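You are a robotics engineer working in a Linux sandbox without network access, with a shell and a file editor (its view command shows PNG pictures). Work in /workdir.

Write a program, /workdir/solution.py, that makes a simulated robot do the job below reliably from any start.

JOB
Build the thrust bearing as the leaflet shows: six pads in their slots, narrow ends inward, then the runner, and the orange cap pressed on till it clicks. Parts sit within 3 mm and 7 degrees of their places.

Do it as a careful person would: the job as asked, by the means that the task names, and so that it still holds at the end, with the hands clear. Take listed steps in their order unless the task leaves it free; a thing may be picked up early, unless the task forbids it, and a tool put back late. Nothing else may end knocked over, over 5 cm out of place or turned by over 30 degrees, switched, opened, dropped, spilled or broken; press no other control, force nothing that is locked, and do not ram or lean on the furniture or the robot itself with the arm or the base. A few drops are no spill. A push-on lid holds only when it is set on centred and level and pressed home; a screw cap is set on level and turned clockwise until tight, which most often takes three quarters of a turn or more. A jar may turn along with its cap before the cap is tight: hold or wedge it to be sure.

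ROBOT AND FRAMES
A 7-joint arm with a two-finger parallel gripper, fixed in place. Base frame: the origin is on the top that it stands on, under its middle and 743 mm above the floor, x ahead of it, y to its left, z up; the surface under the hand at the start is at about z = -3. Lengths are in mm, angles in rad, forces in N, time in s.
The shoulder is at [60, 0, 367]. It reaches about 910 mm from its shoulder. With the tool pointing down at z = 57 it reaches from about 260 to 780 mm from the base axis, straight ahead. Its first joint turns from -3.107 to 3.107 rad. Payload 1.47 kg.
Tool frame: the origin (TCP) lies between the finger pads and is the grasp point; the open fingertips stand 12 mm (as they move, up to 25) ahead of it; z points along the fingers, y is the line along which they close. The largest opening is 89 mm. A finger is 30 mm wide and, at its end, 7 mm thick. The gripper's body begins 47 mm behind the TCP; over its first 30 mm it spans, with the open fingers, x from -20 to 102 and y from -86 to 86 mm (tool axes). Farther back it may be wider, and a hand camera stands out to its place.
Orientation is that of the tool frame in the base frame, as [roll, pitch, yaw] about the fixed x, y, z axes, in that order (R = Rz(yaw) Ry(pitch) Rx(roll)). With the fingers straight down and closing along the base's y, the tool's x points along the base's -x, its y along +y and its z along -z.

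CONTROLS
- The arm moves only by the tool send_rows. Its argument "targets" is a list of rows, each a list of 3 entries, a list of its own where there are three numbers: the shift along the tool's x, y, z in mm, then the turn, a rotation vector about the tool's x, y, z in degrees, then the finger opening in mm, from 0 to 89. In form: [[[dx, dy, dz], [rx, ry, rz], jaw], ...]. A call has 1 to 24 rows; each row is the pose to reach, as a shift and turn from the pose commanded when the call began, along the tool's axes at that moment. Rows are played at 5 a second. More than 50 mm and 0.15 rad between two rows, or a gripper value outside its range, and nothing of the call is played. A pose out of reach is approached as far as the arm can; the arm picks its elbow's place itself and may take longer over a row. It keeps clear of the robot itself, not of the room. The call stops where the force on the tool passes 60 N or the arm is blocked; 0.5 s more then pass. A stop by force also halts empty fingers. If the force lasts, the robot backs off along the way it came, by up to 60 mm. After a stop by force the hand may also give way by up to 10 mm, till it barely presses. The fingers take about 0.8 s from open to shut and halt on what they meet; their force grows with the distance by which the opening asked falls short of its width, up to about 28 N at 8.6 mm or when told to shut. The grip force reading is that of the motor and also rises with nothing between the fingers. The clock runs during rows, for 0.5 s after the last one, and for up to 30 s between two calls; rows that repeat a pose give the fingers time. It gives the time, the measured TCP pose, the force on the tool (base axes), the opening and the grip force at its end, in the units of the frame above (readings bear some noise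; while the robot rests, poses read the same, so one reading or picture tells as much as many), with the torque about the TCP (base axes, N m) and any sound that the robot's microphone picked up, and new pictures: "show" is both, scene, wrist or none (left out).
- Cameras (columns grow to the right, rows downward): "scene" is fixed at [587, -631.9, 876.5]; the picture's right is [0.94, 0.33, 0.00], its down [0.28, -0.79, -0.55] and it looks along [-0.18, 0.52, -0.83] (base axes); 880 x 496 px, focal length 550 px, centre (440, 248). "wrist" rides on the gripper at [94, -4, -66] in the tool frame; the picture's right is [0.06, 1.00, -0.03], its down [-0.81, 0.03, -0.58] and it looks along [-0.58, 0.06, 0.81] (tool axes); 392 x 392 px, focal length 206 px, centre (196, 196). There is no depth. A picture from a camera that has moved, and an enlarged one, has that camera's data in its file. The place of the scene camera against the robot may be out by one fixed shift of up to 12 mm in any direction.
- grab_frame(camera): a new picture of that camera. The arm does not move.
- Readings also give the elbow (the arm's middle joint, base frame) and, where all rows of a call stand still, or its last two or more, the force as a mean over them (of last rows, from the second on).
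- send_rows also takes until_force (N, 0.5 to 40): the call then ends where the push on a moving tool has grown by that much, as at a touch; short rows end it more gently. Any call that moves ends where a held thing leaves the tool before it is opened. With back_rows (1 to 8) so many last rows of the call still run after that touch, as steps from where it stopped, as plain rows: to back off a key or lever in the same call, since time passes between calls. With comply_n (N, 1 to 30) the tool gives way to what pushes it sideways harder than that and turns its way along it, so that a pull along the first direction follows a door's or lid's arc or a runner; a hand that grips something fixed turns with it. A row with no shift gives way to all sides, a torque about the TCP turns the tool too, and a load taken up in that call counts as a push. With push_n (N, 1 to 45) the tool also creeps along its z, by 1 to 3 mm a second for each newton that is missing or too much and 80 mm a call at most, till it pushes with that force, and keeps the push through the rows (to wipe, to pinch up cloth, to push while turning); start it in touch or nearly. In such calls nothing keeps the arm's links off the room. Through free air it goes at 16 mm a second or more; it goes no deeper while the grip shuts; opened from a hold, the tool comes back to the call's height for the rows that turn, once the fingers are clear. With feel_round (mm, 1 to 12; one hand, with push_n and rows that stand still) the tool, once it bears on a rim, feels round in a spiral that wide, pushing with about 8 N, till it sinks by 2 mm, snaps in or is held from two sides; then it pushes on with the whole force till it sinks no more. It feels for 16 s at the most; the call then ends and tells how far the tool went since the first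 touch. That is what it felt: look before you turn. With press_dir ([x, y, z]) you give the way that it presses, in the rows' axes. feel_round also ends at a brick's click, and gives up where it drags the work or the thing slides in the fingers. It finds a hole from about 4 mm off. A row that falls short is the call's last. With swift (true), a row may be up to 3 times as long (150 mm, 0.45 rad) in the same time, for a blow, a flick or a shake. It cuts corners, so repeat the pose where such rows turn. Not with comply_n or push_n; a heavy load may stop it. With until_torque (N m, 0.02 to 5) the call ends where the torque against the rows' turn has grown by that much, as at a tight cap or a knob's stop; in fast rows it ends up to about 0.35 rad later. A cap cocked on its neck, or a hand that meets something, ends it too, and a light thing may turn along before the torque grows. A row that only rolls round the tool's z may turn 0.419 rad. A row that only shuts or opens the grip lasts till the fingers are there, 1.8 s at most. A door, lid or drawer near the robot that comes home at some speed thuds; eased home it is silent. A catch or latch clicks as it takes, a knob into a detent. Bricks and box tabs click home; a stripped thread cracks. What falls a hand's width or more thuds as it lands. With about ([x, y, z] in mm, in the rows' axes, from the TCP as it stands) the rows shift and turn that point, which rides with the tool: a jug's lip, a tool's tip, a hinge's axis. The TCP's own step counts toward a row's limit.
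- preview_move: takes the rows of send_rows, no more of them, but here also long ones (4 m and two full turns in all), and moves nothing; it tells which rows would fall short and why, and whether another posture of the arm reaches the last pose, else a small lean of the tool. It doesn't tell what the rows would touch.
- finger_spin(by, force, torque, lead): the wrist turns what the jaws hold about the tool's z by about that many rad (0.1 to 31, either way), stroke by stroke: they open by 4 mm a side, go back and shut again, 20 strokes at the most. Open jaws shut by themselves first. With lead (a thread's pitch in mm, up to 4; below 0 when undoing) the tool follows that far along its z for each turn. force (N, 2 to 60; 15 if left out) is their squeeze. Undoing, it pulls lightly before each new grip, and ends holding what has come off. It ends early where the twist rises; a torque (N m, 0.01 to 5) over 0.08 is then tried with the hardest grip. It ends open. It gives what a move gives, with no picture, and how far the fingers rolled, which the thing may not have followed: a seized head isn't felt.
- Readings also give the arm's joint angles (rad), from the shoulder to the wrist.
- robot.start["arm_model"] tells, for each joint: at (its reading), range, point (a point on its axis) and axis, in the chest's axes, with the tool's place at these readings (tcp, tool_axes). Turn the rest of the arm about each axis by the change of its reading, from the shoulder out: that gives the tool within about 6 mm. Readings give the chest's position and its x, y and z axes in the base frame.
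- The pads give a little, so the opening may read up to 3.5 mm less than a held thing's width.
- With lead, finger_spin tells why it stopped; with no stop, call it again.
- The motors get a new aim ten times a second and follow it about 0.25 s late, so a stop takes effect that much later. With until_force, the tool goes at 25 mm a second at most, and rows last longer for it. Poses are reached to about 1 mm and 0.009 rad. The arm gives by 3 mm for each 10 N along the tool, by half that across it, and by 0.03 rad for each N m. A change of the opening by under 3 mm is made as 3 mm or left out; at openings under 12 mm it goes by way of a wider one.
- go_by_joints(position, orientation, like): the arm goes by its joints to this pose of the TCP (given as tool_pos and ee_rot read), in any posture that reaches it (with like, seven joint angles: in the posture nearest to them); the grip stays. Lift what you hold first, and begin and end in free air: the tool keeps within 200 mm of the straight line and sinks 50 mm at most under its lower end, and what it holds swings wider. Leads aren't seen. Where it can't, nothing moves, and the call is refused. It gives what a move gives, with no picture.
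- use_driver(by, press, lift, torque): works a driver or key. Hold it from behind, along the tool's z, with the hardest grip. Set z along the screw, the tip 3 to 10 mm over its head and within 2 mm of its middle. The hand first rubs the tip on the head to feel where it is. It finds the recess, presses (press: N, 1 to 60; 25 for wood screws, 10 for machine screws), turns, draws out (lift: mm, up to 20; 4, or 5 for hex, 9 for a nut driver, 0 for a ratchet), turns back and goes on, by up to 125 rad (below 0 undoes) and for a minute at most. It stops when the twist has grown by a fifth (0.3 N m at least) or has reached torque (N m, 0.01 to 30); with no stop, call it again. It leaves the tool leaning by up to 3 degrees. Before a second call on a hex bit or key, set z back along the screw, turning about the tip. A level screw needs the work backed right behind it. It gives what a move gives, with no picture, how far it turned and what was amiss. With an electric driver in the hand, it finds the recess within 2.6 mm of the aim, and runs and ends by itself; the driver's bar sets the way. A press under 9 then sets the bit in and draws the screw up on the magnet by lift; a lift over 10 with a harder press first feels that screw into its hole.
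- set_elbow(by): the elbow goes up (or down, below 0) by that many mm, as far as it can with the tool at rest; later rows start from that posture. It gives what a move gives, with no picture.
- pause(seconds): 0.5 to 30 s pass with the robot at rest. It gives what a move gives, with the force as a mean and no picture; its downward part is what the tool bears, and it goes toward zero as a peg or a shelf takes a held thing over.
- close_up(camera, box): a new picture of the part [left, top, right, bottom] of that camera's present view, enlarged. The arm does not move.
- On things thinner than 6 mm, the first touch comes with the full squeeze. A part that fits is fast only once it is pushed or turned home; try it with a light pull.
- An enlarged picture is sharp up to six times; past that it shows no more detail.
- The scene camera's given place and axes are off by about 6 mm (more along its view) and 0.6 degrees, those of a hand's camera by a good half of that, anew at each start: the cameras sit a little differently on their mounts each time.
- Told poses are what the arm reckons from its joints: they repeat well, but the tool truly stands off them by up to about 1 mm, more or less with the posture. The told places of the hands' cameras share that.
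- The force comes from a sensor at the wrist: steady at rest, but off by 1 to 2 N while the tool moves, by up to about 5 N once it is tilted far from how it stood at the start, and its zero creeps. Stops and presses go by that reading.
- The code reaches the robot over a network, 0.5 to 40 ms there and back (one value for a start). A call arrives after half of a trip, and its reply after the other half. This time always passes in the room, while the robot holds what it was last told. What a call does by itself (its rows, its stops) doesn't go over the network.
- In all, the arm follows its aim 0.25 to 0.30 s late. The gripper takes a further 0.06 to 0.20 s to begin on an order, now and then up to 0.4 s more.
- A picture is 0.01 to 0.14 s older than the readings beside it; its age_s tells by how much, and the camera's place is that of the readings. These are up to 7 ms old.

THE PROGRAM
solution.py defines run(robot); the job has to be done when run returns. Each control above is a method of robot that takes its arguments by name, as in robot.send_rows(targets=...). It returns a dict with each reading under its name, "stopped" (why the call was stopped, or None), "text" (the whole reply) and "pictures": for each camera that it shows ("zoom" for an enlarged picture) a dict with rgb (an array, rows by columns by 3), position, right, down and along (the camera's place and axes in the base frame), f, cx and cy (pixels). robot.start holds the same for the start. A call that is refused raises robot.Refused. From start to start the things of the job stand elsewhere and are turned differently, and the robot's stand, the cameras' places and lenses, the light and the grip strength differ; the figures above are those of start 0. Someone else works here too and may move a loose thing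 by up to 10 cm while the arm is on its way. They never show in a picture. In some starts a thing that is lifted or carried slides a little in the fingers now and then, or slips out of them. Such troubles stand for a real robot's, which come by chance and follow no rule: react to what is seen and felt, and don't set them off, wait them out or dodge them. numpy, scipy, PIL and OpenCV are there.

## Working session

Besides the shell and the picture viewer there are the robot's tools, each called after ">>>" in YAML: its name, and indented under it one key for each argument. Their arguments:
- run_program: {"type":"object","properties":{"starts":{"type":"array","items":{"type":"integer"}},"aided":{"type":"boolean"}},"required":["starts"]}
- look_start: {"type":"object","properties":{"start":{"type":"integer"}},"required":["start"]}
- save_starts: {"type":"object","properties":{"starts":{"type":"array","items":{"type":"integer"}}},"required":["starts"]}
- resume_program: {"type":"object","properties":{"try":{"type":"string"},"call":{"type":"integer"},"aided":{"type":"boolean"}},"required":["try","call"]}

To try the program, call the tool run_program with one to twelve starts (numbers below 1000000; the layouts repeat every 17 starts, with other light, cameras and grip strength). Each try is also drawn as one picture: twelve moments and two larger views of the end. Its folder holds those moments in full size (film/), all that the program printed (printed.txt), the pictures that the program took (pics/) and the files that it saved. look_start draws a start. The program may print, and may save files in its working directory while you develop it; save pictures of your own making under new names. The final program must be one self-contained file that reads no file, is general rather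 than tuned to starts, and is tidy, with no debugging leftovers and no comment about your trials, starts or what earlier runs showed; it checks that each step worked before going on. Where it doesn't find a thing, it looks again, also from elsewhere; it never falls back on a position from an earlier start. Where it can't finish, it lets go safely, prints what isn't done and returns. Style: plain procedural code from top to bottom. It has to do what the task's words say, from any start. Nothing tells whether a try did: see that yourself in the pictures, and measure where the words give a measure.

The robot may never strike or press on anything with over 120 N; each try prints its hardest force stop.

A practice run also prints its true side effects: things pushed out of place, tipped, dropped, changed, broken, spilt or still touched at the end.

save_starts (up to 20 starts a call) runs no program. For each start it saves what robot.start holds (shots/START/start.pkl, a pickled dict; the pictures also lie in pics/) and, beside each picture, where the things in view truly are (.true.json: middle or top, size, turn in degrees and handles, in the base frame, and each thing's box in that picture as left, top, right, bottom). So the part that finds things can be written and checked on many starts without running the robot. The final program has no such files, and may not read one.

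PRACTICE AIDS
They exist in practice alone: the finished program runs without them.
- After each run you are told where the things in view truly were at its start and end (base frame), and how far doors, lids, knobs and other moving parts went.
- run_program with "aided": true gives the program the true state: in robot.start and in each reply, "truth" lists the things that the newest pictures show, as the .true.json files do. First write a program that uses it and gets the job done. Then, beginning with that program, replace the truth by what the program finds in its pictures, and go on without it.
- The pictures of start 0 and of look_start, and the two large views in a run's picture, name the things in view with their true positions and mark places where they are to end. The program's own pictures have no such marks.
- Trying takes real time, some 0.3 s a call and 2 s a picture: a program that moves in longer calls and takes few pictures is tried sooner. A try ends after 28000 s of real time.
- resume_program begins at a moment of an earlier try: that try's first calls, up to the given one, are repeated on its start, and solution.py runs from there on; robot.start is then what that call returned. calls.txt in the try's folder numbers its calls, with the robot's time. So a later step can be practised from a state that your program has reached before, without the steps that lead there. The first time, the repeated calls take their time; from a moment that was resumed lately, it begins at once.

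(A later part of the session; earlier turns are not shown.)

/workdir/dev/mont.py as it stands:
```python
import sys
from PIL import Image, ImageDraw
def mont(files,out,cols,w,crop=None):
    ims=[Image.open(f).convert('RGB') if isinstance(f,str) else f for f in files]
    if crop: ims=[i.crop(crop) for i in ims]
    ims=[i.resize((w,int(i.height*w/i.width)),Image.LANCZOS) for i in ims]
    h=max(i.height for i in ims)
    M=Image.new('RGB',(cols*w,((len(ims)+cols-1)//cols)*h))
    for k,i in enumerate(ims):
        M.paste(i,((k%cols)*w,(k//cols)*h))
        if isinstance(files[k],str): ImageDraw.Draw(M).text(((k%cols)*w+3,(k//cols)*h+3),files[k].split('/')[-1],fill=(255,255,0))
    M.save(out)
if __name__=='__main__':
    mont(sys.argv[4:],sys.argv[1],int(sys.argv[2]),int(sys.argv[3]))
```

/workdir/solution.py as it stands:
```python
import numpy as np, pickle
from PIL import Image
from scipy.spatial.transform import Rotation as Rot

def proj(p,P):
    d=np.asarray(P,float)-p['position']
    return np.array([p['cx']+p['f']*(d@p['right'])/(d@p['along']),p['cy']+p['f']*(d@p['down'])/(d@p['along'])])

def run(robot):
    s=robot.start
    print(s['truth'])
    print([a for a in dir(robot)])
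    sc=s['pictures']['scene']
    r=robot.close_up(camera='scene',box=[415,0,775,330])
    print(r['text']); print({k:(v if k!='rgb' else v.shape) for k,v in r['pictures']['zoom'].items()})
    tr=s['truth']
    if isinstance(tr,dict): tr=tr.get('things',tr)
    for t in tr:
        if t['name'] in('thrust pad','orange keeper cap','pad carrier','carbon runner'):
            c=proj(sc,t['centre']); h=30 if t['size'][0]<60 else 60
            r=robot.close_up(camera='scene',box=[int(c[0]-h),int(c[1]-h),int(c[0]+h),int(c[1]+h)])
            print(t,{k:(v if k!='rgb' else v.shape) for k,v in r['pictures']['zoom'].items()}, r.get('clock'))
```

```bash
cd /workdir; cat > dev/stats.py <<'EOF'
import json,glob,numpy as np,sys
S=sorted(int(p.split('/')[1]) for p in glob.glob('shots/*'))
S=[s for s in S if s>=int(sys.argv[1])]
for s in sorted(S,key=lambda s:(s%17,s)):
    T=json.load(open(f'shots/{s}/pics/000_scene.true.json'))['things']
    c=[t for t in T if t['name']=='pad carrier'][0]
    o=f"{s:3d} C{c['centre'][0]:.0f},{c['centre'][1]:.0f} d{c['size'][0]:.0f}|"
    for t in T:
        if t['name'] in('thrust pad','carbon runner','orange keeper cap'):
            r=np.hypot(t['centre'][0]-60,t['centre'][1])
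            o+=f" {t['name'].split()[-1][0]}{r:.0f}"+(f"/t{t['tilt']}h{t['centre'][2]-c['foot_top_z'][0]:.0f}" if t['tilt'] else '')
    print(o)
EOF
python3 dev/stats.py 0
```

```text
  0 C438,-165 d141| p171 p237 p331 p276 p375/t39h22 p312/t90h25 r651 c655
 17 C438,-165 d141| p171 p237 p331 p276 p447/t90h15 p331/t34h22 r651 c655
 34 C438,-165 d141| p171 p237 p331 p276 p370/t45h23 p289/t46h23 r651 c655
 51 C438,-165 d141| p171 p237 p331 p276 p414/t45h12 p321/t39h22 r651 c655
  1 C461,-267 d124| p562 p284/t39h10 p681 p654 p704 p261 r390 c252
 18 C461,-267 d124| p562 p263/t39h10 p681 p654 p704 p261 r390 c252
 35 C461,-267 d124| p562 p279/t39h10 p681 p654 p704 p261 r390 c252
 52 C461,-267 d124| p562 p283/t39h10 p680 p654 p704 p261 r390 c253
  2 C452,227 d134| p174/t90h14 p309/t39h21 p242 p322/t3h22 p343 p450 r639 c732/t26h13
 19 C452,227 d134| p169/t45h11 p309/t39h21 p242 p322/t3h22 p343 p450 r639 c734/t23h13
 36 C452,227 d134| p176/t90h14 p309/t39h21 p242 p322/t3h22 p343 p450 r639 c731/t27h13
 53 C452,227 d134| p174/t45h11 p310/t39h21 p242 p322/t3h22 p343 p450 r639 c742
  3 C518,-59 d141| p303/t39h22 p349/t3h23 p436/t90h15 p192 p423/t90h15 p365 r692 c604
 20 C518,-59 d141| p304/t39h22 p349/t3h23 p431/t90h15 p192 p407/t39h22 p365 r692 c604
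 37 C518,-59 d141| p304/t39h22 p349/t3h23 p433/t90h15 p192 p413/t90h26 p365 r692 c604
 54 C518,-60 d141| p304/t39h22 p349/t3h23 p441/t90h15 p192 p455/t180h12 p365 r692 c604
  4 C355,-410 d123| p683 p650/t90h22 p725 p562 p592 p586/t3h20 r394 c296
 21 C355,-410 d123| p683 p651/t90h22 p725 p562 p592 p586/t3h20 r394 c296
 38 C355,-410 d123| p683 p651/t90h22 p725 p562 p592 p586/t3h20 r394 c296
 55 C529,245 d123| p268 p318/t4h20 p407 p374 p381 p442/t3h20 r707 c614
  5 C514,-218 d124| p606 p627 p756 p700 p611 p689 r384 c470
 22 C514,-218 d124| p606 p627 p756 p700 p611 p689 r384 c470
 39 C514,-218 d124| p606 p627 p756 p700 p611 p689 r384 c470
 56 C514,-218 d124| p606 p627 p756 p700 p611 p689 r384 c470
  6 C382,-339 d127| p581 p690 p647/t32h19 p630 p593 p560/t94h14 r321 c258
 23 C382,-339 d127| p581 p690 p648/t32h19 p630 p593 p542/t180h11 r321 c258
 40 C382,-339 d127| p581 p690 p648/t32h19 p630 p593 p565/t94h14 r321 c258
  7 C525,-39 d126| p680 p691 p685 p627 p584 p607 r283 c740
 24 C525,-39 d126| p680 p691 p685 p627 p584 p607 r283 c740
 41 C525,-39 d126| p680 p691 p685 p627 p584 p607 r283 c740
  8 C417,-188 d134| p656/t46h12 p630 p293 p558 p545 p487/t90h15 r227 c265
 25 C417,-188 d134| p651/t39h11 p630 p293 p558 p545 p484/t90h15 r227 c265
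 42 C417,-188 d134| p658/t51h13 p630 p293 p558 p545 p489/t91h15 r227 c265
  9 C484,-295 d123| p720 p668 p744 p715 p648 p680 r352 c239
 26 C484,-295 d123| p720 p668 p744 p715 p648 p680 r352 c240
 43 C484,-295 d123| p720 p668 p744 p715 p648 p680 r352 c240
 10 C500,140 d134| p215 p301 p375 p290 p361 p371 r702 c571
 27 C500,140 d134| p215 p301 p375 p290 p361 p371 r702 c571
 44 C500,140 d134| p216 p301 p376 p290 p361 p371 r702 c571
 11 C435,-57 d126| p168 p217 p283 p337/t39h10 p277 p395 r602 c632
 28 C435,-57 d126| p168 p217 p283 p336/t39h10 p277 p395 r602 c632
 45 C435,-57 d126| p168 p217 p283 p337/t39h10 p277 p395 r602 c632
 12 C446,259 d130| p728 p639 p423 p666 p619 p579 r307 c719
 29 C446,259 d130| p728 p639 p423 p666 p619 p579 r307 c719
 46 C446,259 d130| p728 p639 p423 p666 p619 p579 r307 c719
 13 C227,-436 d126| p667 p701 p785/t94h15 p629 p636 p721 r386 c262
 30 C227,-436 d126| p667 p701 p785/t94h15 p629 p636 p721 r386 c262
 47 C227,-436 d126| p667 p701 p810/t180h11 p629 p636 p721 r386 c262
 14 C479,-199 d128| p730/t90h14 p706 p777 p561 p639 p610 r367 c241
 31 C479,-199 d128| p730/t45h12 p706 p777 p561 p639 p610 r367 c241
 48 C479,-199 d128| p719/t45h12 p706 p777 p561 p639 p610 r367 c241
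 15 C515,-202 d131| p595/t39h10 p319/t4h21 p757 p317 p370 p704 r677 c706
 32 C515,-202 d131| p593/t39h10 p308 p757 p317 p370 p704 r677 c706
 49 C515,-202 d131| p595/t39h10 p308 p757 p317 p370 p704 r677 c706
 16 C503,192 d130| p245 p306 p276 p319 p349 p352 r596 c741
 33 C503,192 d130| p245 p306 p276 p319 p349 p352 r596 c741
 50 C503,192 d130| p245 p306 p276 p319 p349 p352 r596 c741
```

```bash
cd /workdir; cat > dev/lib0.py <<'EOF'
import numpy as np, pickle, time
from scipy.spatial.transform import Rotation as Rot
S={}
LOG=[]
def pose(r): return np.array(r['tool_pos'],float),Rot.from_euler('xyz',r['ee_rot']).as_matrix()
def proj(p,P):
    d=np.asarray(P,float)-p['position']
    return np.array([p['cx']+p['f']*(d@p['right'])/(d@p['along']),p['cy']+p['f']*(d@p['down'])/(d@p['along'])])
def init(robot):
    S['robot']=robot; S['r']=robot.start; S['cmd']=pose(robot.start); S['jaw']=89
    w=robot.start['pictures']['wrist']; p,R=S['cmd']
    S['cp']=R.T@(w['position']-p); S['cR']=R.T@np.stack([w['right'],w['down'],w['along']],1); S['f']=w['f']
def down(yaw): return Rot.from_euler('xyz',[np.pi,0,yaw]).as_matrix()
def rows_to(p,R,jaw):
    p0,R0=S['cmd']; d=R0.T@(p-p0); w=Rot.from_matrix(R0.T@R).as_rotvec()
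    n=int(max(1,np.ceil(np.linalg.norm(d)/40),np.ceil(np.linalg.norm(w)/0.14)))
    return [[(d*k/n).tolist(),np.degrees(w*k/n).tolist(),jaw] for k in range(1,n+1)]
def go(p,R,jaw=None,**kw):
    if jaw is not None: S['jaw']=jaw
    p=np.array(p,float)
    rows=rows_to(p,R,S['jaw'])
    r=S['robot'].send_rows(targets=(rows+rows[-1:]*2)[:24],**kw)
    S['r']=r; S['cmd']=(p,R)
    q,Q=pose(r)
    print('go',p.round(0),'err',(q-p).round(1),np.degrees(Rot.from_matrix(Q@R.T).as_rotvec()).round(2),r['stopped'],r['joint angles'],r['clock'],r['ft_force'])
    if r['stopped']: print(r['text']); S['cmd']=(q,Q)
    return r
def wcam():
    p,R=pose(S['r']); C=R@S['cR']
    return dict(position=p+R@S['cp'],right=C[:,0],down=C[:,1],along=C[:,2],f=S['f'],cx=196,cy=196)
def zoom(P,half,cam='wrist',tag=''):
    c=wcam() if cam=='wrist' else S['robot'].start['pictures']['scene']
    u=proj(c,P); h=c['f']*half/((np.array(P)-c['position'])@c['along'])
    try: r=S['robot'].close_up(camera=cam,box=[int(u[0]-h),int(u[1]-h),int(u[0]+h),int(u[1]+h)])
    except S['robot'].Refused as e: print('refused',e); return
    z=r['pictures']['zoom']; z['tool']=pose(S['r']); z['tag']=tag; z['cam']=cam; z['jaw']=S['r']['gripper_width']; z['q']=S['r']['joint angles']; LOG.append(z)
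    return z
def view(P,yaw,dist,elev,tilt=0):
    R=down(yaw)@Rot.from_rotvec([0,np.radians(tilt),0]).as_matrix()
    e=np.radians(elev); cam=np.array(P)+dist*np.array([np.cos(yaw)*np.cos(e),np.sin(yaw)*np.cos(e),np.sin(e)])
    return go(cam-R@S['cp'],R)
def dump(): pickle.dump(LOG,open('log.pkl','wb'))
EOF
cat dev/lib0.py > solution.py; cat >> solution.py <<'EOF'
def run(robot):
    init(robot); t0=time.time()
    C=[417,-188,30]; A=[421,-327,8]; B=[516,-322,16]; RU=[268,-90,21]; CP=[325,-7,12]
    for yaw in (180,130,80,30,-20,80,180,230,280):
        view(C,np.radians(yaw),240,62); zoom(C,85,tag='carrier')
    for yaw in (280,230,180,130,80,30):
        view(A,np.radians(yaw),230,55); zoom(A,36,tag='padA'); zoom(B,36,tag='padB')
    for yaw in (80,130,230):
        view(RU,np.radians(yaw),240,55); zoom(RU,70,tag='runner'); zoom(CP,30,tag='cap')
    G=np.array([400,-500,230.])
    for yaw,jaw in ((253,89),(253,45),(253,0),(163,45)):
        go(G,down(np.radians(yaw)),jaw); zoom(G+[0,0,40],90,'scene','grip'); zoom(G+[0,0,130],180,'scene','hand')
        robot.grab_frame(camera='wrist')
    for P in ([800,-200,30],[200,0,30],[170,-150,30],[240,0,30]):
        r=robot.preview_move(targets=rows_to(np.array(P,float),down(np.radians(100)),89)[-1:])
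        print(r)
    print(S['r'])
    dump(); print('real',time.time()-t0)
EOF
```

```text
(no output)
```

>>> run_program:
  starts: [8]

```text
start 8: the program ran to its end; ended at 52 s after 65 calls; force stops 1, the hardest at 75 N; side effects: none; picture: runs/005_start8/film.png
truly, at the start (base frame, mm): pad carrier middle [417.0, -188.0, 37.0], turned 125.0 degrees; thrust pad middle [613.0, -352.0, 5.0], turned -11.0 degrees; thrust pad middle [520.0, -430.0, 16.0], turned -51.0 degrees; thrust pad middle [340.0, 85.0, 5.0], turned 151.0 degrees; thrust pad middle [516.0, -322.0, 16.0], turned 129.0 degrees; thrust pad middle [466.0, -364.0, 16.0], turned 129.0 degrees; thrust pad middle [421.0, -327.0, 8.0], turned 44.0 degrees; carbon runner middle [268.0, -90.0, 21.0], turned 33.0 degrees; orange keeper cap middle [325.0, -7.0, 12.0], turned 77.0 degrees; runner board middle [277.0, -70.0, -1.0], turned 132.0 degrees; thrust bearing leaflet middle [636.0, -94.0, 126.0], turned -51.0 degrees; valve strainer middle [440.0, 224.0, 34.0], turned -14.0 degrees
truly, at the end (base frame, mm): pad carrier middle [417.0, -188.0, 37.0], turned 125.0 degrees; thrust pad middle [613.0, -352.0, 5.0], turned -11.0 degrees; thrust pad middle [520.0, -430.0, 16.0], turned -51.0 degrees; thrust pad middle [340.0, 85.0, 5.0], turned 151.0 degrees; thrust pad middle [516.0, -322.0, 16.0], turned 129.0 degrees; thrust pad middle [466.0, -364.0, 16.0], turned 129.0 degrees; thrust pad middle [421.0, -327.0, 8.0], turned 44.0 degrees; carbon runner middle [268.0, -90.0, 21.0], turned 33.0 degrees; orange keeper cap middle [325.0, -7.0, 12.0], turned 77.0 degrees; runner board middle [277.0, -70.0, -1.0], turned 132.0 degrees; thrust bearing leaflet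 middle [633.0, -58.0, 126.0], turned -46.0 degrees; valve strainer middle [440.0, 224.0, 34.0], turned -14.0 degrees; pad board middle [493.0, -397.0, 3.0], turned 129.0 degrees
 0.14 0.12] None [0.529, -1.71, -1.365, 3.131, -1.363, 1.716, -1.751] 41.3 [0.5, 0.0, -0.7]
go [ 236. -133.  153.] err [-2.4 26.3  1.1] [ -0.15   0.39 -32.78] None [0.511, -2.018, -1.452, 3.023, -1.506, 2.035, -3.06] 43.9 [0.2, 0.1, 0.0]
go [ 400. -500.  230.] err [-165.8  391.3  -74.7] [ -0.31   0.45 -55.89] None [0.518, -2.016, -1.443, 3.016, -1.501, 2.035, -3.06] 44.6 [0.0, 0.2, 0.0]
refused -7 is not a number from 0 to 496
go [ 400. -500.  230.] err [-165.7  391.3  -74.7] [ -0.31   0.45 -55.89] None [0.518, -2.016, -1.443, 3.016, -1.503, 2.035, -3.06] 46.4 [0.0, 0.0, 0.0]
refused -7 is not a number from 0 to 496
go [ 400. -500.  230.] err [-165.7  391.3  -74.8] [ -0.31   0.45 -55.89] None [0.518, -2.016, -1.445, 3.016, -1.503, 2.035, -3.06] 48.2 [0.1, 0.1, 0.0]
refused -7 is not a number from 0 to 496
go [ 400. -500.  230.] err [-166.   391.   -74.8] [ -0.32   0.57 -55.63] None [0.454, -1.642, -1.375, 3.023, -1.381, 1.676, -1.538] 51.6 [0.1, 0.0, 0.0]
refused -7 is not a number from 0 to 496
{'stopped': None, 'text': 'every row is in reach', 'every row is in reach': '', 'pictures': {}}
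{'stopped': None, 'text': 'every row is in reach', 'every row is in reach': '', 'pictures': {}}
{'stopped': None, 'text': 'every row is in reach', 'every row is in reach': '', 'pictures': {}}
{'stopped': None, 'text': 'every row is in reach', 'every row is in reach': '', 'pictures': {}}
{'stopped': None, 'text': "clock: 51.6\ntool_pos: [234.0, -109.0, 155.2]\nee_rot: [-3.131, -0.003, 1.874]\nft_force: [0.1, 0.0, 0.0]\nmean force: [0.13, 0.19, 0.16]\nmoment: [0.0, 0.02, 0.0]\ngripper_width: 45.6\ngripper_force: 0.0\njoint angles: [0.454, -1.642, -1.375, 3.023, -1.381, 1.676, -1.538]\nelbow: [-181.0, -175.2, 356.1]\njoints allow a turn about the tool's z of: [5.76, -1.571]\nchest position: [0.1, 0.0, 366.8]\nchest axes: [[1.0, 0.0, 0.0], [0.0, 1.0, 0.0], [0.0, 0.0, 1.0]]\nstops so far: 1, the hardest at 75 N", 'clock': 51.6, 'tool_pos': [234.0, -109.0, 155.2], 'ee_rot': [-3.131, -0.003, 1.874], 'ft_force': [0.1, 0.0, 0.0], 'mean force': [0.13, 0.19, 0.16], 'moment': [0.0, 0.02, 0.0], 'gripper_width': 45.6, 'gripper_force': 0.0, 'joint angles': [0.454, -1.642, -1.375, 3.023, -1.381, 1.676, -1.538], 'elbow': [-181.0, -175.2, 356.1], "joints allow a turn about the tool's z of": [5.76, -1.571], 'chest position': [0.1, 0.0, 366.8], 'chest axes': [[1.0, 0.0, 0.0], [0.0, 1.0, 0.0], [0.0, 0.0, 1.0]], 'stops so far': '1, the hardest at 75 N', 'pictures': {}}
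real 42.64939904212952
```

```bash
cd /workdir; ls runs/*/ ; cat runs/003_start8/printed.txt | cut -c1-700
```

```text
runs/002_start8/:
calls.txt
film
film.png
pics
printed.txt
solution.py

runs/005_start8/:
calls.txt
film
film.png
log.pkl
pics
printed.txt
solution.pycat: runs/003_start8/printed.txt: No such file or directory
```

```bash
cd /workdir; head -36 runs/005_start8/printed.txt | cut -c1-200
```

```text
go [ 389. -191.  178.] err [-0.1 -0.1 -0.5] [-0.03  0.   -0.02] None [1.016, -0.712, -1.548, 2.487, -0.944, 0.939, -2.981] 2.2 [0.3, 0.0, 0.0]
go [ 396. -168.  178.] err [-0.   0.5 -0. ] [-0.05  0.23  0.29] None [1.038, -0.497, -1.531, 2.524, -0.738, 0.792, -2.19] 4.5 [0.1, 0.1, -0.1]
go [ 419. -160.  178.] err [-0.1  0.2  0.4] [-0.1   0.11 -0.07] None [1.196, -0.272, -1.637, 2.498, -0.447, 0.677, -1.482] 6.9 [0.0, 0.1, 0.1]
go [ 440. -171.  178.] err [ 0.4  0.1 -0. ] [0.08 0.05 0.08] None [1.525, -0.225, -1.958, 2.417, -0.337, 0.668, -0.7] 9.2 [0.1, 0.2, -0.1]
go [ 445. -195.  178.] err [ 0.2  0.4 -0.1] [ 0.13  0.08 -0.11] None [1.689, -0.222, -2.162, 2.367, -0.297, 0.674, 0.101] 11.5 [0.1, 0.2, -0.2]
go [ 419. -160.  178.] err [0.5 0.2 0.1] [-0.13  0.23  0.1 ] None [1.222, -0.218, -1.656, 2.499, -0.368, 0.66, -1.539] 15.1 [0.1, 0.1, -0.1]
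go [ 389. -191.  178.] err [ 0.3 -0.2 -0.2] [ 0.03 -0.11  0.09] None [1.012, -0.681, -1.55, 2.489, -0.918, 0.915, -3.0] 18.6 [0.3, -0.1, 0.0]
go [ 401. -212.  178.] err [-7.5 13.6  0.2] [-3.000e-02 -2.000e-02 -3.123e+01] None [1.189, -1.854, -1.314, 2.4, -1.58, 1.95, -3.061] 20.1 [0.2, 0.2, -0.2]
go [ 425. -215.  178.] err [-31.3  17.2   0.3] [-1.300e-01  3.000e-02 -8.123e+01] None [1.19, -1.852, -1.314, 2.398, -1.58, 1.951, -3.06] 20.9 [0.1, 0.0, -0.3]
go [ 432. -373.  132.] err [-42.9 174.1  43.6] [-2.000e-02 -3.000e-02 -8.169e+01] None [1.182, -1.901, -1.304, 2.412, -1.604, 1.99, -3.06] 21.6 [0.3, 0.1, 0.0]
go [ 393. -365.  132.] err [ -1.9 206.5  43.2] [ -0.15   0.29 -81.78] None [1.18, -1.679, -1.375, 2.468, -1.482, 1.782, -2.08] 24.0 [0.1, 0.0, 0.0]
go [ 373. -330.  132.] err [ 49.7 194.8  43.1] [ -0.1    0.42 -81.56] None [1.318, -1.63, -1.391, 2.4, -1.473, 1.74, -1.138] 26.3 [0.1, 0.2, 0.1]
go [ 388. -293.  132.] err [ 74.  148.9  43. ] [ -0.43   0.36 -81.7 ] None [1.433, -1.581, -1.415, 2.26, -1.477, 1.703, -0.284] 28.7 [-0.2, -0.1, 0.1]
go [ 426. -280.  132.] err [54.  99.9 43.2] [  0.09   0.64 -81.89] None [1.445, -1.546, -1.436, 2.15, -1.468, 1.674, 0.494] 31.0 [0.2, 0.2, 0.0]
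go [ 461. -301.  132.] err [ 4.2 83.8 43.1] [  0.16   0.29 -81.91] None [1.356, -1.522, -1.449, 2.147, -1.457, 1.648, 1.274] 33.4 [0.2, 0.2, 0.0]
refused -17 is not a number from 0 to 392
go [274. -37. 153.] err [392.    2.8  55.4] [ -0.     0.39 -87.51] stopped in row 10: the force on the tool passed its limit at 75 N (the readings are from after the stop); the commanded pose is now t
clock: 36.8
tool_pos: [666.2, -34.2, 208.6]
ee_rot: [-3.138, 0.005, -0.131]
ft_force: [-0.8, -3.6, 4.8]
moment: [0.04, -0.04, -0.04]
gripper_width: 86.5
gripper_force: 0.1
joint angles: [2.225, -1.452, -1.464, 1.485, -1.454, 1.688, 0.712]
elbow: [277.9, -199.1, 408.1]
joints allow a turn about the tool's z of: [2.269, -3.665]
chest position: [0.1, 0.0, 366.8]
chest axes: [[1.0, 0.0, 0.0001], [0.0, 1.0, 0.0], [-0.0001, 0.0, 1.0]]
stops so far: 1, the hardest at 75 N
stopped in row 10: the force on the tool passed its limit at 75 N (the readings are from after the stop); the commanded pose is now the measured one
go [231. -51. 153.] err [-2.4 -1.3  0.8] [0.03 0.14 0.12] None [0.529, -1.71, -1.365, 3.131, -1.363, 1.716, -1.751] 41.3 [0.5, 0.0, -0.7]
go [ 236. -133.  153.] err [-2.4 26.3  1.1] [ -0.15   0.39 -32.78] None [0.511, -2.018, -1.452, 3.023, -1.506, 2.035, -3.06] 43.9 [0.2, 0.1, 0.0]
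go [ 400. -500.  230.] err [-165.8  391.3  -74.7] [ -0.31   0.45 -55.89] None [0.518, -2.016, -1.443, 3.016, -1.501, 2.035, -3.06] 44.6 [0.0, 0.2, 0.0]
refused -7 is not a number from 0 to 496
go [ 400. -500.  230.] err [-165.7  391.3  -74.7] [ -0.31   0.45 -55.89] None [0.518, -2.016, -1.443, 3.016, -1.503, 2.035, -3.06] 46.4 [0.0, 0.0, 0.0]
```

View /workdir/runs/005_start8/film.png

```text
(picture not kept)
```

```bash
cd /workdir; python3 - <<'EOF'
s=open('dev/lib0.py').read()
a=s.index('def go(');b=s.index('def wcam')
s=s[:a]+'''def split(p,R):
    az=np.arctan2(p[1],p[0]-60); z=R[:,2]; ax=np.cross([0,0,-1],z); n=np.linalg.norm(ax)
    lean=ax/n*np.arctan2(n,-z[2]) if n>1e-9 else np.zeros(3)
    x=Rot.from_rotvec(-lean).apply(R[:,0]); roll=(np.arctan2(x[1],x[0])-az+np.pi)%(2*np.pi)-np.pi
    l=Rot.from_rotvec([0,0,-az]).apply(lean)
    return np.array([az,np.hypot(p[0]-60,p[1]),p[2],l[0],l[1],roll])
def join(v):
    return np.array([60+v[1]*np.cos(v[0]),v[1]*np.sin(v[0]),v[2]]),(Rot.from_rotvec([0,0,v[0]])*Rot.from_rotvec([v[3],v[4],0])).as_matrix()@down(v[5])
def go(p,R,jaw=None,**kw):
    if jaw is not None: S['jaw']=jaw
    p=np.array(p,float); a=split(*S['cmd']); b=split(p,R)
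    q7=S['r']['joint angles'][6]+S['r']['joint angles'][4]*0
    if abs(a[5])>2 and a[5]*q7>0: a[5]-=np.sign(a[5])*2*np.pi
    d=b-a
    n=int(max(1,np.ceil(np.linalg.norm(p-S['cmd'][0])/30),np.ceil((abs(d[0]+d[5])+np.hypot(d[3],d[4]))/0.13)))
    path=[join(a+d*k/n) for k in range(1,n+1)]+[(p,R)]
    while path:
        p0,R0=S['cmd']; part,path=path[:24],path[24:]
        r=S['robot'].send_rows(targets=[[(R0.T@(x-p0)).tolist(),np.degrees(Rot.from_matrix(R0.T@X).as_rotvec()).tolist(),S['jaw']] for x,X in part],**kw)
        S['r']=r; S['cmd']=part[-1]; q,Q=pose(r)
        if r['stopped'] or 'short' in r['text'] or 'commanded' in r['text']:
            print('TEXT',r['stopped'],r['text'].split('chest axes')[1]); S['cmd']=(q,Q); break
    print('go',p.round(0),'err',(q-p).round(1),np.degrees(Rot.from_matrix(Q@R.T).as_rotvec()).round(2),r['joint angles'],r['clock'])
    return r
'''+s[b:]
open('dev/lib0.py','w').write(s)
EOF
cat dev/lib0.py > solution.py; cat >> solution.py <<'EOF'
def run(robot):
    init(robot); t0=time.time()
    print(robot.start['joint angles'])
    r=robot.set_elbow(by=300); S['r']=r; print(r['text'])
    C=[417,-188,30]; A=[421,-327,8]; B=[516,-322,16]; RU=[268,-90,21]; CP=[325,-7,12]; D=[613,-352,5]
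    for yaw in (120,70,20,-30,-80,-130,-180):
        view(C,np.radians(yaw),230,58); zoom(C,85,tag='carrier'); zoom([417,-188,55],40,tag='post')
    for yaw in (-200,-150,-100,-50,0,50,100):
        view(A,np.radians(yaw),230,55); zoom(A,36,tag='padA'); zoom(B,36,tag='padB')
    for yaw in (100,20,-60,-140):
        view(D,np.radians(yaw),230,55); zoom(D,36,tag='padD'); zoom(B,36,tag='padB')
    for yaw in (-100,0,80):
        view(RU,np.radians(yaw),240,55); zoom(RU,70,tag='runner'); zoom(CP,30,tag='cap')
    G=np.array([400,-450,230.])
    for yaw,jaw in ((-105,89),(-105,45),(-105,0),(-15,45)):
        go(G,down(np.radians(yaw)),jaw); zoom(G+[0,0,30],75,'scene','grip'); zoom(G+[0,0,120],150,'scene','hand')
        robot.grab_frame(camera='wrist')
    for rr in (140,160,180,200,220,700,730,760):
      for yaw in (0,90,-90):
        r=robot.preview_move(targets=rows_to(np.array([60+rr,0,30.]),down(np.radians(yaw)),45)[-1:])
        print(rr,yaw,r['text'])
    dump(); print('real',time.time()-t0)
EOF
```

```text
(no output)
```

>>> run_program:
  starts: [8]
  aided: true

```text
start 8: the program ran to its end; ended at 52 s after 105 calls; force stops 0; side effects: none; picture: runs/006_start8/film.png
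truly, at the start (base frame, mm): pad carrier middle [417.0, -188.0, 37.0], turned 125.0 degrees; thrust pad middle [613.0, -352.0, 5.0], turned -11.0 degrees; thrust pad middle [520.0, -430.0, 16.0], turned -51.0 degrees; thrust pad middle [340.0, 85.0, 5.0], turned 151.0 degrees; thrust pad middle [516.0, -322.0, 16.0], turned 129.0 degrees; thrust pad middle [466.0, -364.0, 16.0], turned 129.0 degrees; thrust pad middle [421.0, -327.0, 8.0], turned 44.0 degrees; carbon runner middle [268.0, -90.0, 21.0], turned 33.0 degrees; orange keeper cap middle [325.0, -7.0, 12.0], turned 77.0 degrees; runner board middle [277.0, -70.0, -1.0], turned 132.0 degrees; thrust bearing leaflet middle [636.0, -94.0, 126.0], turned -51.0 degrees; valve strainer middle [440.0, 224.0, 34.0], turned -14.0 degrees
truly, at the end (base frame, mm): pad carrier middle [417.0, -188.0, 37.0], turned 125.0 degrees; thrust pad middle [613.0, -352.0, 5.0], turned -11.0 degrees; thrust pad middle [520.0, -430.0, 16.0], turned -51.0 degrees; thrust pad middle [340.0, 85.0, 5.0], turned 151.0 degrees; thrust pad middle [516.0, -322.0, 16.0], turned 129.0 degrees; thrust pad middle [466.0, -364.0, 16.0], turned 129.0 degrees; thrust pad middle [421.0, -327.0, 8.0], turned 44.0 degrees; carbon runner middle [268.0, -90.0, 21.0], turned 33.0 degrees; orange keeper cap middle [325.0, -7.0, 12.0], turned 77.0 degrees; pad board middle [493.0, -397.0, 3.0], turned 129.0 degrees; thrust bearing leaflet middle [636.0, -94.0, 126.0], turned -51.0 degrees; blue work shorts middle [711.0, -513.0, 27.0], its own corners (two of the hem, then the upper outer ends) [[664.0, -530.0, -5.0], [733.0, -627.0, -5.0], [831.0, -578.0, -3.0], [772.0, -439.0, -4.0]], the middle of its top edge [769.0, -565.0, -5.0], 18%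 lying open; runner board middle [277.0, -70.0, -1.0], turned 132.0 degrees
he robot's body; short by 18.0 mm and 0.105 rad; no clear posture reaches the last pose from here; it does with the tool turned by [0.0, 0.262, 0.0] rad about the base axes)
140 -90 would fall short: row 1 (row 1: the arm would meet the robot's body; short by 17.0 mm and 0.017 rad; no clear posture reaches the last pose from here; it does with the tool turned by [-0.192, 0.192, 0.0] rad about the base axes)
160 0 every row is in reach
160 90 every row is in reach
160 -90 every row is in reach
180 0 every row is in reach
180 90 every row is in reach
180 -90 every row is in reach
200 0 every row is in reach
200 90 every row is in reach
200 -90 every row is in reach
220 0 every row is in reach
220 90 would fall short: row 1 (row 1: joint 7 at its end (1 is at the shoulder); short by 42.0 mm and 0.297 rad; another posture of the arm reaches the last pose)
220 -90 every row is in reach
700 0 every row is in reach
700 90 would fall short: row 1 (row 1: joint 7 at its end (1 is at the shoulder); short by 146.0 mm and 0.855 rad; another posture of the arm reaches the last pose)
700 -90 every row is in reach
730 0 would fall short: row 1 (row 1: the arm is stretched; short by 17.0 mm and 0.07 rad; no clear posture reaches the last pose from here; it does with the tool turned by [0.367, -0.367, 0.0] rad about the base axes)
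730 90 would fall short: row 1 (row 1: joint 7 at its end (1 is at the shoulder); short by 159.0 mm and 0.89 rad; no clear posture reaches the last pose from here; it does with the tool turned by [0.367, -0.367, 0.0] rad about the base axes)
730 -90 would fall short: row 1 (row 1: the arm is stretched; short by 17.0 mm and 0.017 rad; no clear posture reaches the last pose from here; it does with the tool turned by [0.0, -0.524, 0.0] rad about the base axes)
760 0 would fall short: row 1 (row 1: the arm is stretched; short by 61.0 mm and 0.227 rad; no clear posture reaches the last pose from here; it does with the tool turned by [0.0, -0.524, 0.0] rad about the base axes)
760 90 would fall short: row 1 (row 1: joint 7 at its end (1 is at the shoulder); short by 173.0 mm and 0.908 rad; no clear posture reaches the last pose from here; it does with the tool turned by [0.0, -0.524, 0.0] rad about the base axes)
760 -90 would fall short: row 1 (row 1: the arm is stretched; short by 62.0 mm and 0.052 rad; no clear posture reaches the last pose from here; it does with the tool turned by [0.0, -0.524, 0.0] rad about the base axes)
real 54.07824921607971
```

```bash
cd /workdir; d=$(ls -d runs/* | tail -1); echo $d; head -44 $d/printed.txt | cut -c1-170
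```

```text
runs/006_start8
[0.846, -0.632, -0.77, 2.531, -0.469, 1.14, -2.751]
clock: 1.3
tool_pos: [391.0, -5.0, 298.3]
ee_rot: [-3.141, 0.0, -3.142]
ft_force: [0.0, -0.1, 0.0]
moment: [0.03, 0.0, -0.01]
gripper_width: 88.7
gripper_force: 0.1
joint angles: [0.279, -0.463, -0.272, 2.552, -0.14, 1.042, -3.037]
elbow: [-18.1, -37.2, 652.1]
out of reach, approached as far as the arm can: row 1
chest position: [0.1, 0.0, 366.8]
chest axes: [[1.0, 0.0, 0.0], [0.0, 1.0, 0.0], [0.0, 0.0, 1.0]]
go [ 396. -157.  161.] err [-0.6  0.1  0.3] [ 0.1   0.16 -0.02] [0.03, -0.007, -0.468, 2.601, -0.003, 0.55, -2.531] 3.8
go [ 427. -152.  161.] err [0.2 0.1 0.1] [ 0.23  0.13 -0.1 ] [0.063, 0.08, -0.45, 2.505, 0.07, 0.569, -1.663] 6.0
TEXT stopped in row 4: the arm was blocked (forearm on something outside); the commanded pose is now the measured one : [[1.0, 0.0001, 0.0001], [-0.0001, 1.0, 0.0001], [-
hardest press of base, trunk or arm so far: 59 N
stops so far: 1
stopped in row 4: the arm was blocked (forearm on something outside); the commanded pose is now the measured one
go [ 451. -172.  161.] err [-16.3  10.5   4.3] [-0.26 -0.69 31.51] [0.068, 0.093, -0.471, 2.478, 0.086, 0.571, -1.374] 7.3
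TEXT stopped in row 4: the arm was blocked (forearm on something outside); the commanded pose is now the measured one : [[1.0, 0.0, 0.0], [0.0, 1.0, 0.0], [0.0, 0.0, 1.0]
hardest press of base, trunk or arm so far: 63 N
stops so far: 2
stopped in row 4: the arm was blocked (forearm on something outside); the commanded pose is now the measured one
go [ 451. -204.  161.] err [-13.7  32.6   6.5] [-0.46 -1.06 66.38] [0.065, 0.105, -0.489, 2.459, 0.108, 0.578, -1.147] 8.6
TEXT stopped in row 12: the arm was blocked (forearm on something outside); the commanded pose is now the measured one : [[1.0, 0.0, 0.0], [0.0, 1.0, 0.0], [0.0, 0.0, 1.0
hardest press of base, trunk or arm so far: 63 N
stops so far: 3
stopped in row 12: the arm was blocked (forearm on something outside); the commanded pose is now the measured one
go [ 427. -224.  161.] err [ 6.4 17.   8.2] [-0.45 -1.16 44.31] [0.105, 0.147, -0.609, 2.414, 0.168, 0.593, -0.012] 11.3
go [ 395. -219.  161.] err [ 0.6 -0.1  0.3] [-0.34 -0.13 -0.29] [0.241, 0.112, -0.803, 2.498, 0.141, 0.565, 1.593] 14.7
go [ 380. -191.  161.] err [0.9 0.  0.2] [-0.09  0.   -0.21] [0.316, 0.002, -0.853, 2.595, -0.002, 0.545, 2.609] 16.9
TEXT stopped in row 4: the arm was blocked; the commanded pose is now the measured one : [[1.0, 0.0, 0.0], [0.0, 1.0, 0.0], [0.0, 0.0, 1.0]]
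hardest press of base, trunk or arm so far: 63 N
stops so far: 4
stopped in row 4: the arm was blocked; the commanded pose is now the measured one
go [ 375. -314.  132.] err [ 7.7 61.7 15.8] [ 0.26 -0.25  9.42] [0.241, 0.223, -0.88, 2.459, 0.337, 0.564, 2.414] 18.2
TEXT stopped in row 3: the arm was blocked (forearm on something outside); the commanded pose is now the measured one : [[1.0, 0.0, 0.0001], [0.0, 1.0, 0.0001], [-0.0001,
hardest press of base, trunk or arm so far: 63 N
stops so far: 5
stopped in row 3: the arm was blocked (forearm on something outside); the commanded pose is now the measured one
go [ 381. -353.  132.] err [ 0.9 85.  16.1] [  0.57  -0.53 -35.3 ] [0.171, 0.251, -0.845, 2.424, 0.37, 0.576, 2.262] 19.2
TEXT stopped in row 3: the arm was blocked; the commanded pose is now the measured one : [[1.0, 0.0, 0.0], [0.0, 1.0, 0.0001], [0.0, -0.0001, 1.0]]
hardest press of base, trunk or arm so far: 63 N
```

```bash
cd /workdir; d=runs/006_start8; grep -E '^(go|TEXT)' $d/printed.txt | tail -n +12 | cut -c1-140; python3 dev/mont.py pics/a.png 3 560 $d/film/0[2468]*.png $d/film/1[01]*.png
```

```text
go [ 375. -314.  132.] err [ 7.7 61.7 15.8] [ 0.26 -0.25  9.42] [0.241, 0.223, -0.88, 2.459, 0.337, 0.564, 2.414] 18.2
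TEXT stopped in row 3: the arm was blocked (forearm on something outside); the commanded pose is now the measured one : [[1.0, 0.0, 0.0001],
go [ 381. -353.  132.] err [ 0.9 85.  16.1] [  0.57  -0.53 -35.3 ] [0.171, 0.251, -0.845, 2.424, 0.37, 0.576, 2.262] 19.2
TEXT stopped in row 3: the arm was blocked; the commanded pose is now the measured one : [[1.0, 0.0, 0.0], [0.0, 1.0, 0.0001], [0.0, -0.0001
go [ 416. -374.  132.] err [-30.4  93.9  16.9] [  1.08  -0.62 -78.18] [0.11, 0.272, -0.806, 2.389, 0.391, 0.588, 2.105] 20.2
TEXT stopped in row 4: the arm was blocked (forearm on something outside); the commanded pose is now the measured one : [[1.0, 0.0, 0.0001],
go [ 454. -361.  132.] err [-61.9  69.5  17.7] [   1.55   -0.49 -113.4 ] [0.031, 0.293, -0.744, 2.347, 0.391, 0.597, 1.836] 21.5
TEXT stopped in row 8: the arm was blocked (forearm on something outside); the commanded pose is now the measured one : [[1.0, 0.0001, 0.000
go [ 469. -324.  132.] err [-59.5  18.1  16. ] [   1.19   -0.41 -120.78] [-0.131, 0.332, -0.586, 2.265, 0.344, 0.613, 1.134] 23.5
go [ 449. -289.  132.] err [ 1.2  1.3 -0. ] [-0.18 -0.12 -0.1 ] [-0.593, 0.368, -0.04, 2.19, 0.024, 0.579, -1.522] 29.6
go [ 410. -281.  132.] err [ 0.8  1.  -0.4] [-0.17 -0.05  0.1 ] [-0.777, 0.281, 0.101, 2.33, -0.061, 0.531, -2.375] 31.8
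go [ 602. -306.  129.] err [1.1 0.9 0.8] [-0.17 -0.05 -0.02] [-0.6, 0.754, 0.113, 1.543, -0.106, 0.848, -2.192] 34.0
go [ 657. -333.  129.] err [0.8 1.  0.8] [ 0.14  0.05 -0.12] [-0.424, 0.993, -0.14, 1.115, 0.136, 1.042, -0.918] 36.9
go [ 639. -392.  129.] err [ 0.6 -0.1  0.9] [-0.05 -0.26 -0.16] [-0.412, 1.101, -0.361, 0.958, 0.358, 1.129, 0.312] 39.9
go [ 579. -385.  129.] err [1.4 0.9 0.5] [-0.13 -0.26  0.2 ] [-0.194, 0.951, -0.641, 1.377, 0.613, 1.009, 1.482] 42.8
TEXT stopped in row 4: the arm was blocked (forearm on something outside); the commanded pose is now the measured one : [[1.0, 0.0, -0.0001]
go [ 262. -143.  153.] err [ 256.5 -195.8  -35.9] [  0.26   1.67 -33.79] [-0.075, 0.768, -0.654, 1.754, 0.586, 0.859, 1.332] 44.1
TEXT stopped in row 3: the arm was blocked (forearm on something outside); the commanded pose is now the measured one : [[1.0, 0.0, -0.0001]
go [321. -87. 153.] err [ 181.5 -233.   -46.1] [  -2.62    3.02 -127.01] [-0.052, 0.731, -0.639, 1.838, 0.56, 0.822, 1.234] 45.1
TEXT stopped in row 2: the arm was blocked (upper arm on something outside); the commanded pose is now the measured one : [[1.0, 0.0, 0.0], 
go [274. -37. 153.] err [ 222.9 -278.6  -61.2] [  4.82  -0.74 155.92] [-0.063, 0.744, -0.613, 1.861, 0.567, 0.785, 1.178] 46.8
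TEXT stopped in row 3: the arm was blocked (upper arm on something outside); the commanded pose is now the measured one : [[1.0, 0.0, 0.0], 
go [ 400. -450.  230.] err [  82.8  114.2 -133.5] [  0.32   3.03 -17.12] [-0.101, 0.73, -0.618, 1.871, 0.557, 0.775, 1.107] 48.6
TEXT stopped in row 3: the arm was blocked (upper arm on something outside); the commanded pose is now the measured one : [[1.0, 0.0, 0.0], 
go [ 400. -450.  230.] err [  73.2   97.5 -118.3] [ -0.26   2.95 -15.41] [-0.117, 0.703, -0.639, 1.871, 0.529, 0.791, 1.065] 49.6
TEXT stopped in row 2: the arm was blocked (upper arm on something outside); the commanded pose is now the measured one : [[1.0, 0.0, 0.0], 
go [ 400. -450.  230.] err [  71.5   98.1 -118.4] [ -0.07   3.35 -14.03] [-0.122, 0.703, -0.635, 1.871, 0.52, 0.798, 1.042] 50.5
TEXT stopped in row 2: the arm was blocked; the commanded pose is now the measured one : [[1.0, 0.0, 0.0], [0.0, 1.0, 0.0001], [0.0, -0.0001
go [ 400. -450.  230.] err [  69.3   96.3 -117.7] [  -2.9     3.03 -100.79] [-0.134, 0.698, -0.628, 1.868, 0.504, 0.803, 0.993] 51.4
```

View /workdir/pics/a.png

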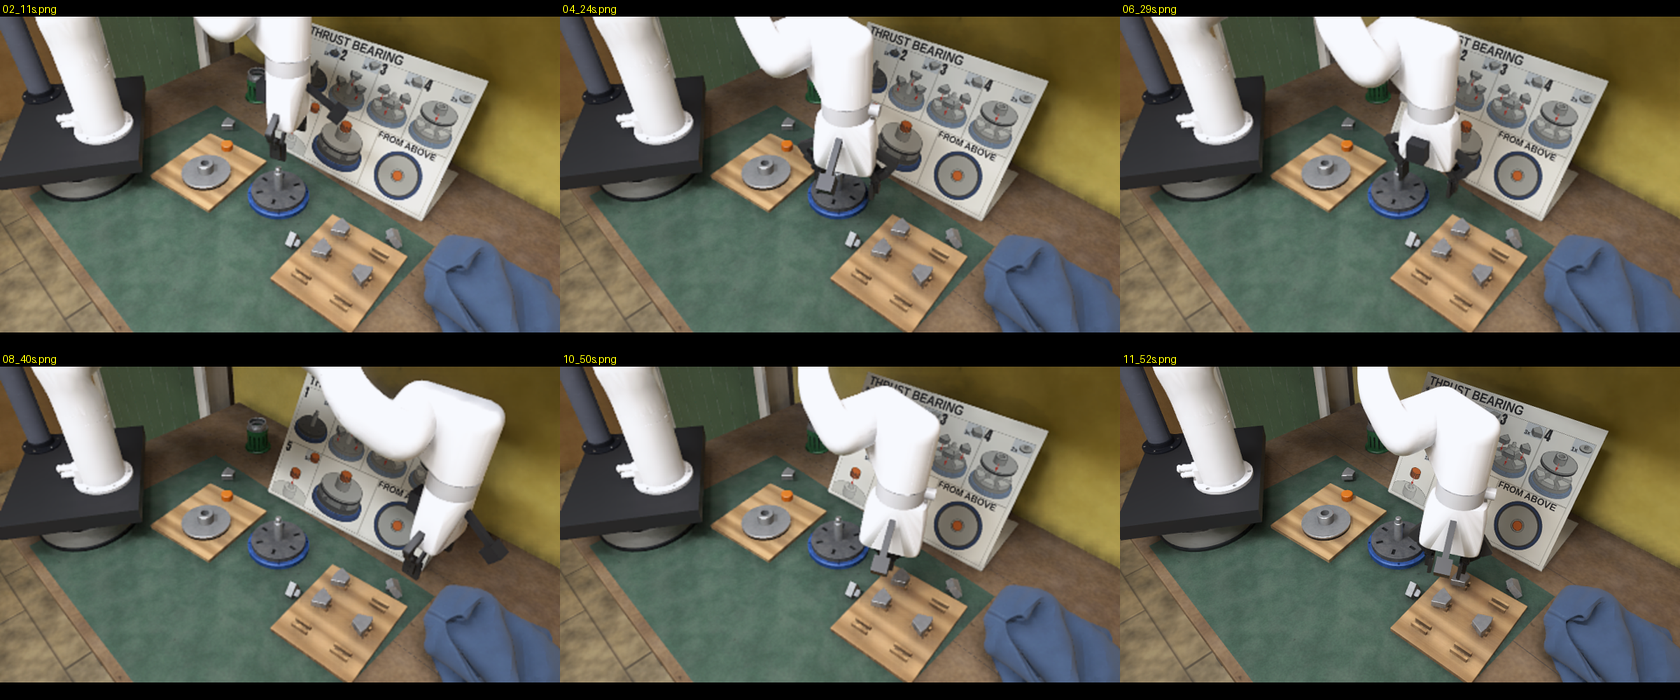

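```bash
cd /workdir; cat dev/lib0.py > solution.py; cat >> solution.py <<'EOF'
def run(robot):
    init(robot)
    print(robot.start['text'])
    go([350,-200,250],down(np.radians(100)))
    go([380,-420,250],down(np.radians(-53)))
    for t in (-45,-80):
        go([330,-350,380],down(np.radians(-53))@Rot.from_rotvec([0,np.radians(t),0]).as_matrix())
        robot.grab_frame(camera='wrist')
    go([380,-420,300],down(np.radians(-53)))
    go([380,-420,300],down(np.radians(-120))@Rot.from_rotvec([0,np.radians(-75),0]).as_matrix())
    robot.grab_frame(camera='wrist')
EOF
```

```text
(no output)
```

>>> run_program:
  starts: [8]
  aided: true

```text
start 8: the program ran to its end; ended at 12 s after 9 calls; force stops 0; side effects: none; picture: runs/007_start8/film.png
truly, at the start (base frame, mm): pad carrier middle [417.0, -188.0, 37.0], turned 125.0 degrees; thrust pad middle [613.0, -352.0, 5.0], turned -11.0 degrees; thrust pad middle [520.0, -430.0, 16.0], turned -51.0 degrees; thrust pad middle [340.0, 85.0, 5.0], turned 151.0 degrees; thrust pad middle [516.0, -322.0, 16.0], turned 129.0 degrees; thrust pad middle [466.0, -364.0, 16.0], turned 129.0 degrees; thrust pad middle [421.0, -327.0, 8.0], turned 44.0 degrees; carbon runner middle [268.0, -90.0, 21.0], turned 33.0 degrees; orange keeper cap middle [325.0, -7.0, 12.0], turned 77.0 degrees; runner board middle [277.0, -70.0, -1.0], turned 132.0 degrees; thrust bearing leaflet middle [636.0, -94.0, 126.0], turned -51.0 degrees; valve strainer middle [440.0, 224.0, 34.0], turned -14.0 degrees
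truly, at the end (base frame, mm): pad carrier middle [417.0, -188.0, 37.0], turned 125.0 degrees; thrust pad middle [613.0, -352.0, 5.0], turned -11.0 degrees; thrust pad middle [520.0, -430.0, 16.0], turned -51.0 degrees; thrust pad middle [340.0, 85.0, 5.0], turned 151.0 degrees; thrust pad middle [516.0, -322.0, 16.0], turned 129.0 degrees; thrust pad middle [466.0, -364.0, 16.0], turned 129.0 degrees; thrust pad middle [421.0, -327.0, 8.0], turned 44.0 degrees; carbon runner middle [268.0, -90.0, 21.0], turned 33.0 degrees; orange keeper cap middle [325.0, -7.0, 12.0], turned 77.0 degrees; pad board middle [493.0, -397.0, 3.0], turned 129.0 degrees; thrust bearing leaflet middle [636.0, -94.0, 126.0], turned -51.0 degrees; runner board middle [277.0, -70.0, -1.0], turned 132.0 degrees; blue work shorts middle [711.0, -513.0, 27.0], its own corners (two of the hem, then the upper outer ends) [[664.0, -530.0, -5.0], [733.0, -627.0, -5.0], [831.0, -578.0, -3.0], [772.0, -439.0, -4.0]], the middle of its top edge [769.0, -565.0, -5.0], 18% lying open
46, -0.475, -0.925, 2.555, -0.466, 0.941, -1.981] 3.0
TEXT stopped in row 19: the arm was blocked (upper arm on something outside); the commanded pose is now the measured one : [[1.0, 0.0, 0.0003], [0.0, 1.0, 0.0001], [-0.0003, -0.0001, 1.0]]
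hardest press of base, trunk or arm so far: 58 N
stops so far: 1
stopped in row 19: the arm was blocked (upper arm on something outside); the commanded pose is now the measured one
go [ 380. -420.  250.] err [ 5.8 48.9  6. ] [ 0.09 -1.09 31.52] [0.155, 0.312, -1.082, 2.056, 0.36, 0.96, -0.74] 7.1
TEXT stopped in row 3: the arm was blocked (upper arm on something outside); the commanded pose is now the measured one : [[1.0, 0.0, 0.0], [0.0, 1.0, 0.0], [0.0, 0.0, 1.0]]
hardest press of base, trunk or arm so far: 65 N
stops so far: 2
stopped in row 3: the arm was blocked (upper arm on something outside); the commanded pose is now the measured one
go [ 330. -350.  380.] err [  54.2  -19.3 -108.4] [-25.13 -36.19  26.67] [0.099, 0.3, -1.042, 1.991, 0.332, 1.066, -0.684] 8.9
TEXT stopped in row 3: the arm was blocked (upper arm on something outside); the commanded pose is now the measured one : [[1.0, 0.0, 0.0001], [0.0, 1.0, 0.0001], [-0.0001, -0.0001, 1.0]]
hardest press of base, trunk or arm so far: 65 N
stops so far: 3
stopped in row 3: the arm was blocked (upper arm on something outside); the commanded pose is now the measured one
go [ 330. -350.  380.] err [  51.5  -18.2 -102.8] [-45.35 -61.58  21.05] [0.07, 0.332, -1.033, 1.936, 0.339, 1.155, -0.675] 9.8
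TEXT stopped in row 3: the arm was blocked (upper arm on something outside); the commanded pose is now the measured one : [[1.0, 0.0, 0.0003], [0.0, 1.0, 0.0001], [-0.0003, -0.0001, 1.0]]
hardest press of base, trunk or arm so far: 65 N
stops so far: 4
stopped in row 3: the arm was blocked (upper arm on something outside); the commanded pose is now the measured one
go [ 380. -420.  300.] err [  4.1  39.3 -11.6] [ 4.03 -0.18 20.78] [0.07, 0.337, -1.054, 1.911, 0.354, 1.15, -0.567] 10.9
TEXT stopped in row 3: the arm was blocked (upper arm on something outside); the commanded pose is now the measured one : [[1.0, 0.0, 0.0002], [0.0, 1.0, 0.0002], [-0.0002, -0.0002, 1.0]]
hardest press of base, trunk or arm so far: 65 N
stops so far: 5
stopped in row 3: the arm was blocked (upper arm on something outside); the commanded pose is now the measured one
go [ 380. -420.  300.] err [ 3.7 37.6 -7.9] [-74.17 -21.68  67.83] [0.014, 0.356, -1.038, 1.871, 0.415, 1.211, -0.553] 11.9
```

```bash
cd /workdir; d=$(ls -d runs/* | tail -1); python3 dev/mont.py pics/a.png 3 560 $(ls $d/pics/*wrist.png | tail -3)
```

```text
(no output)
```

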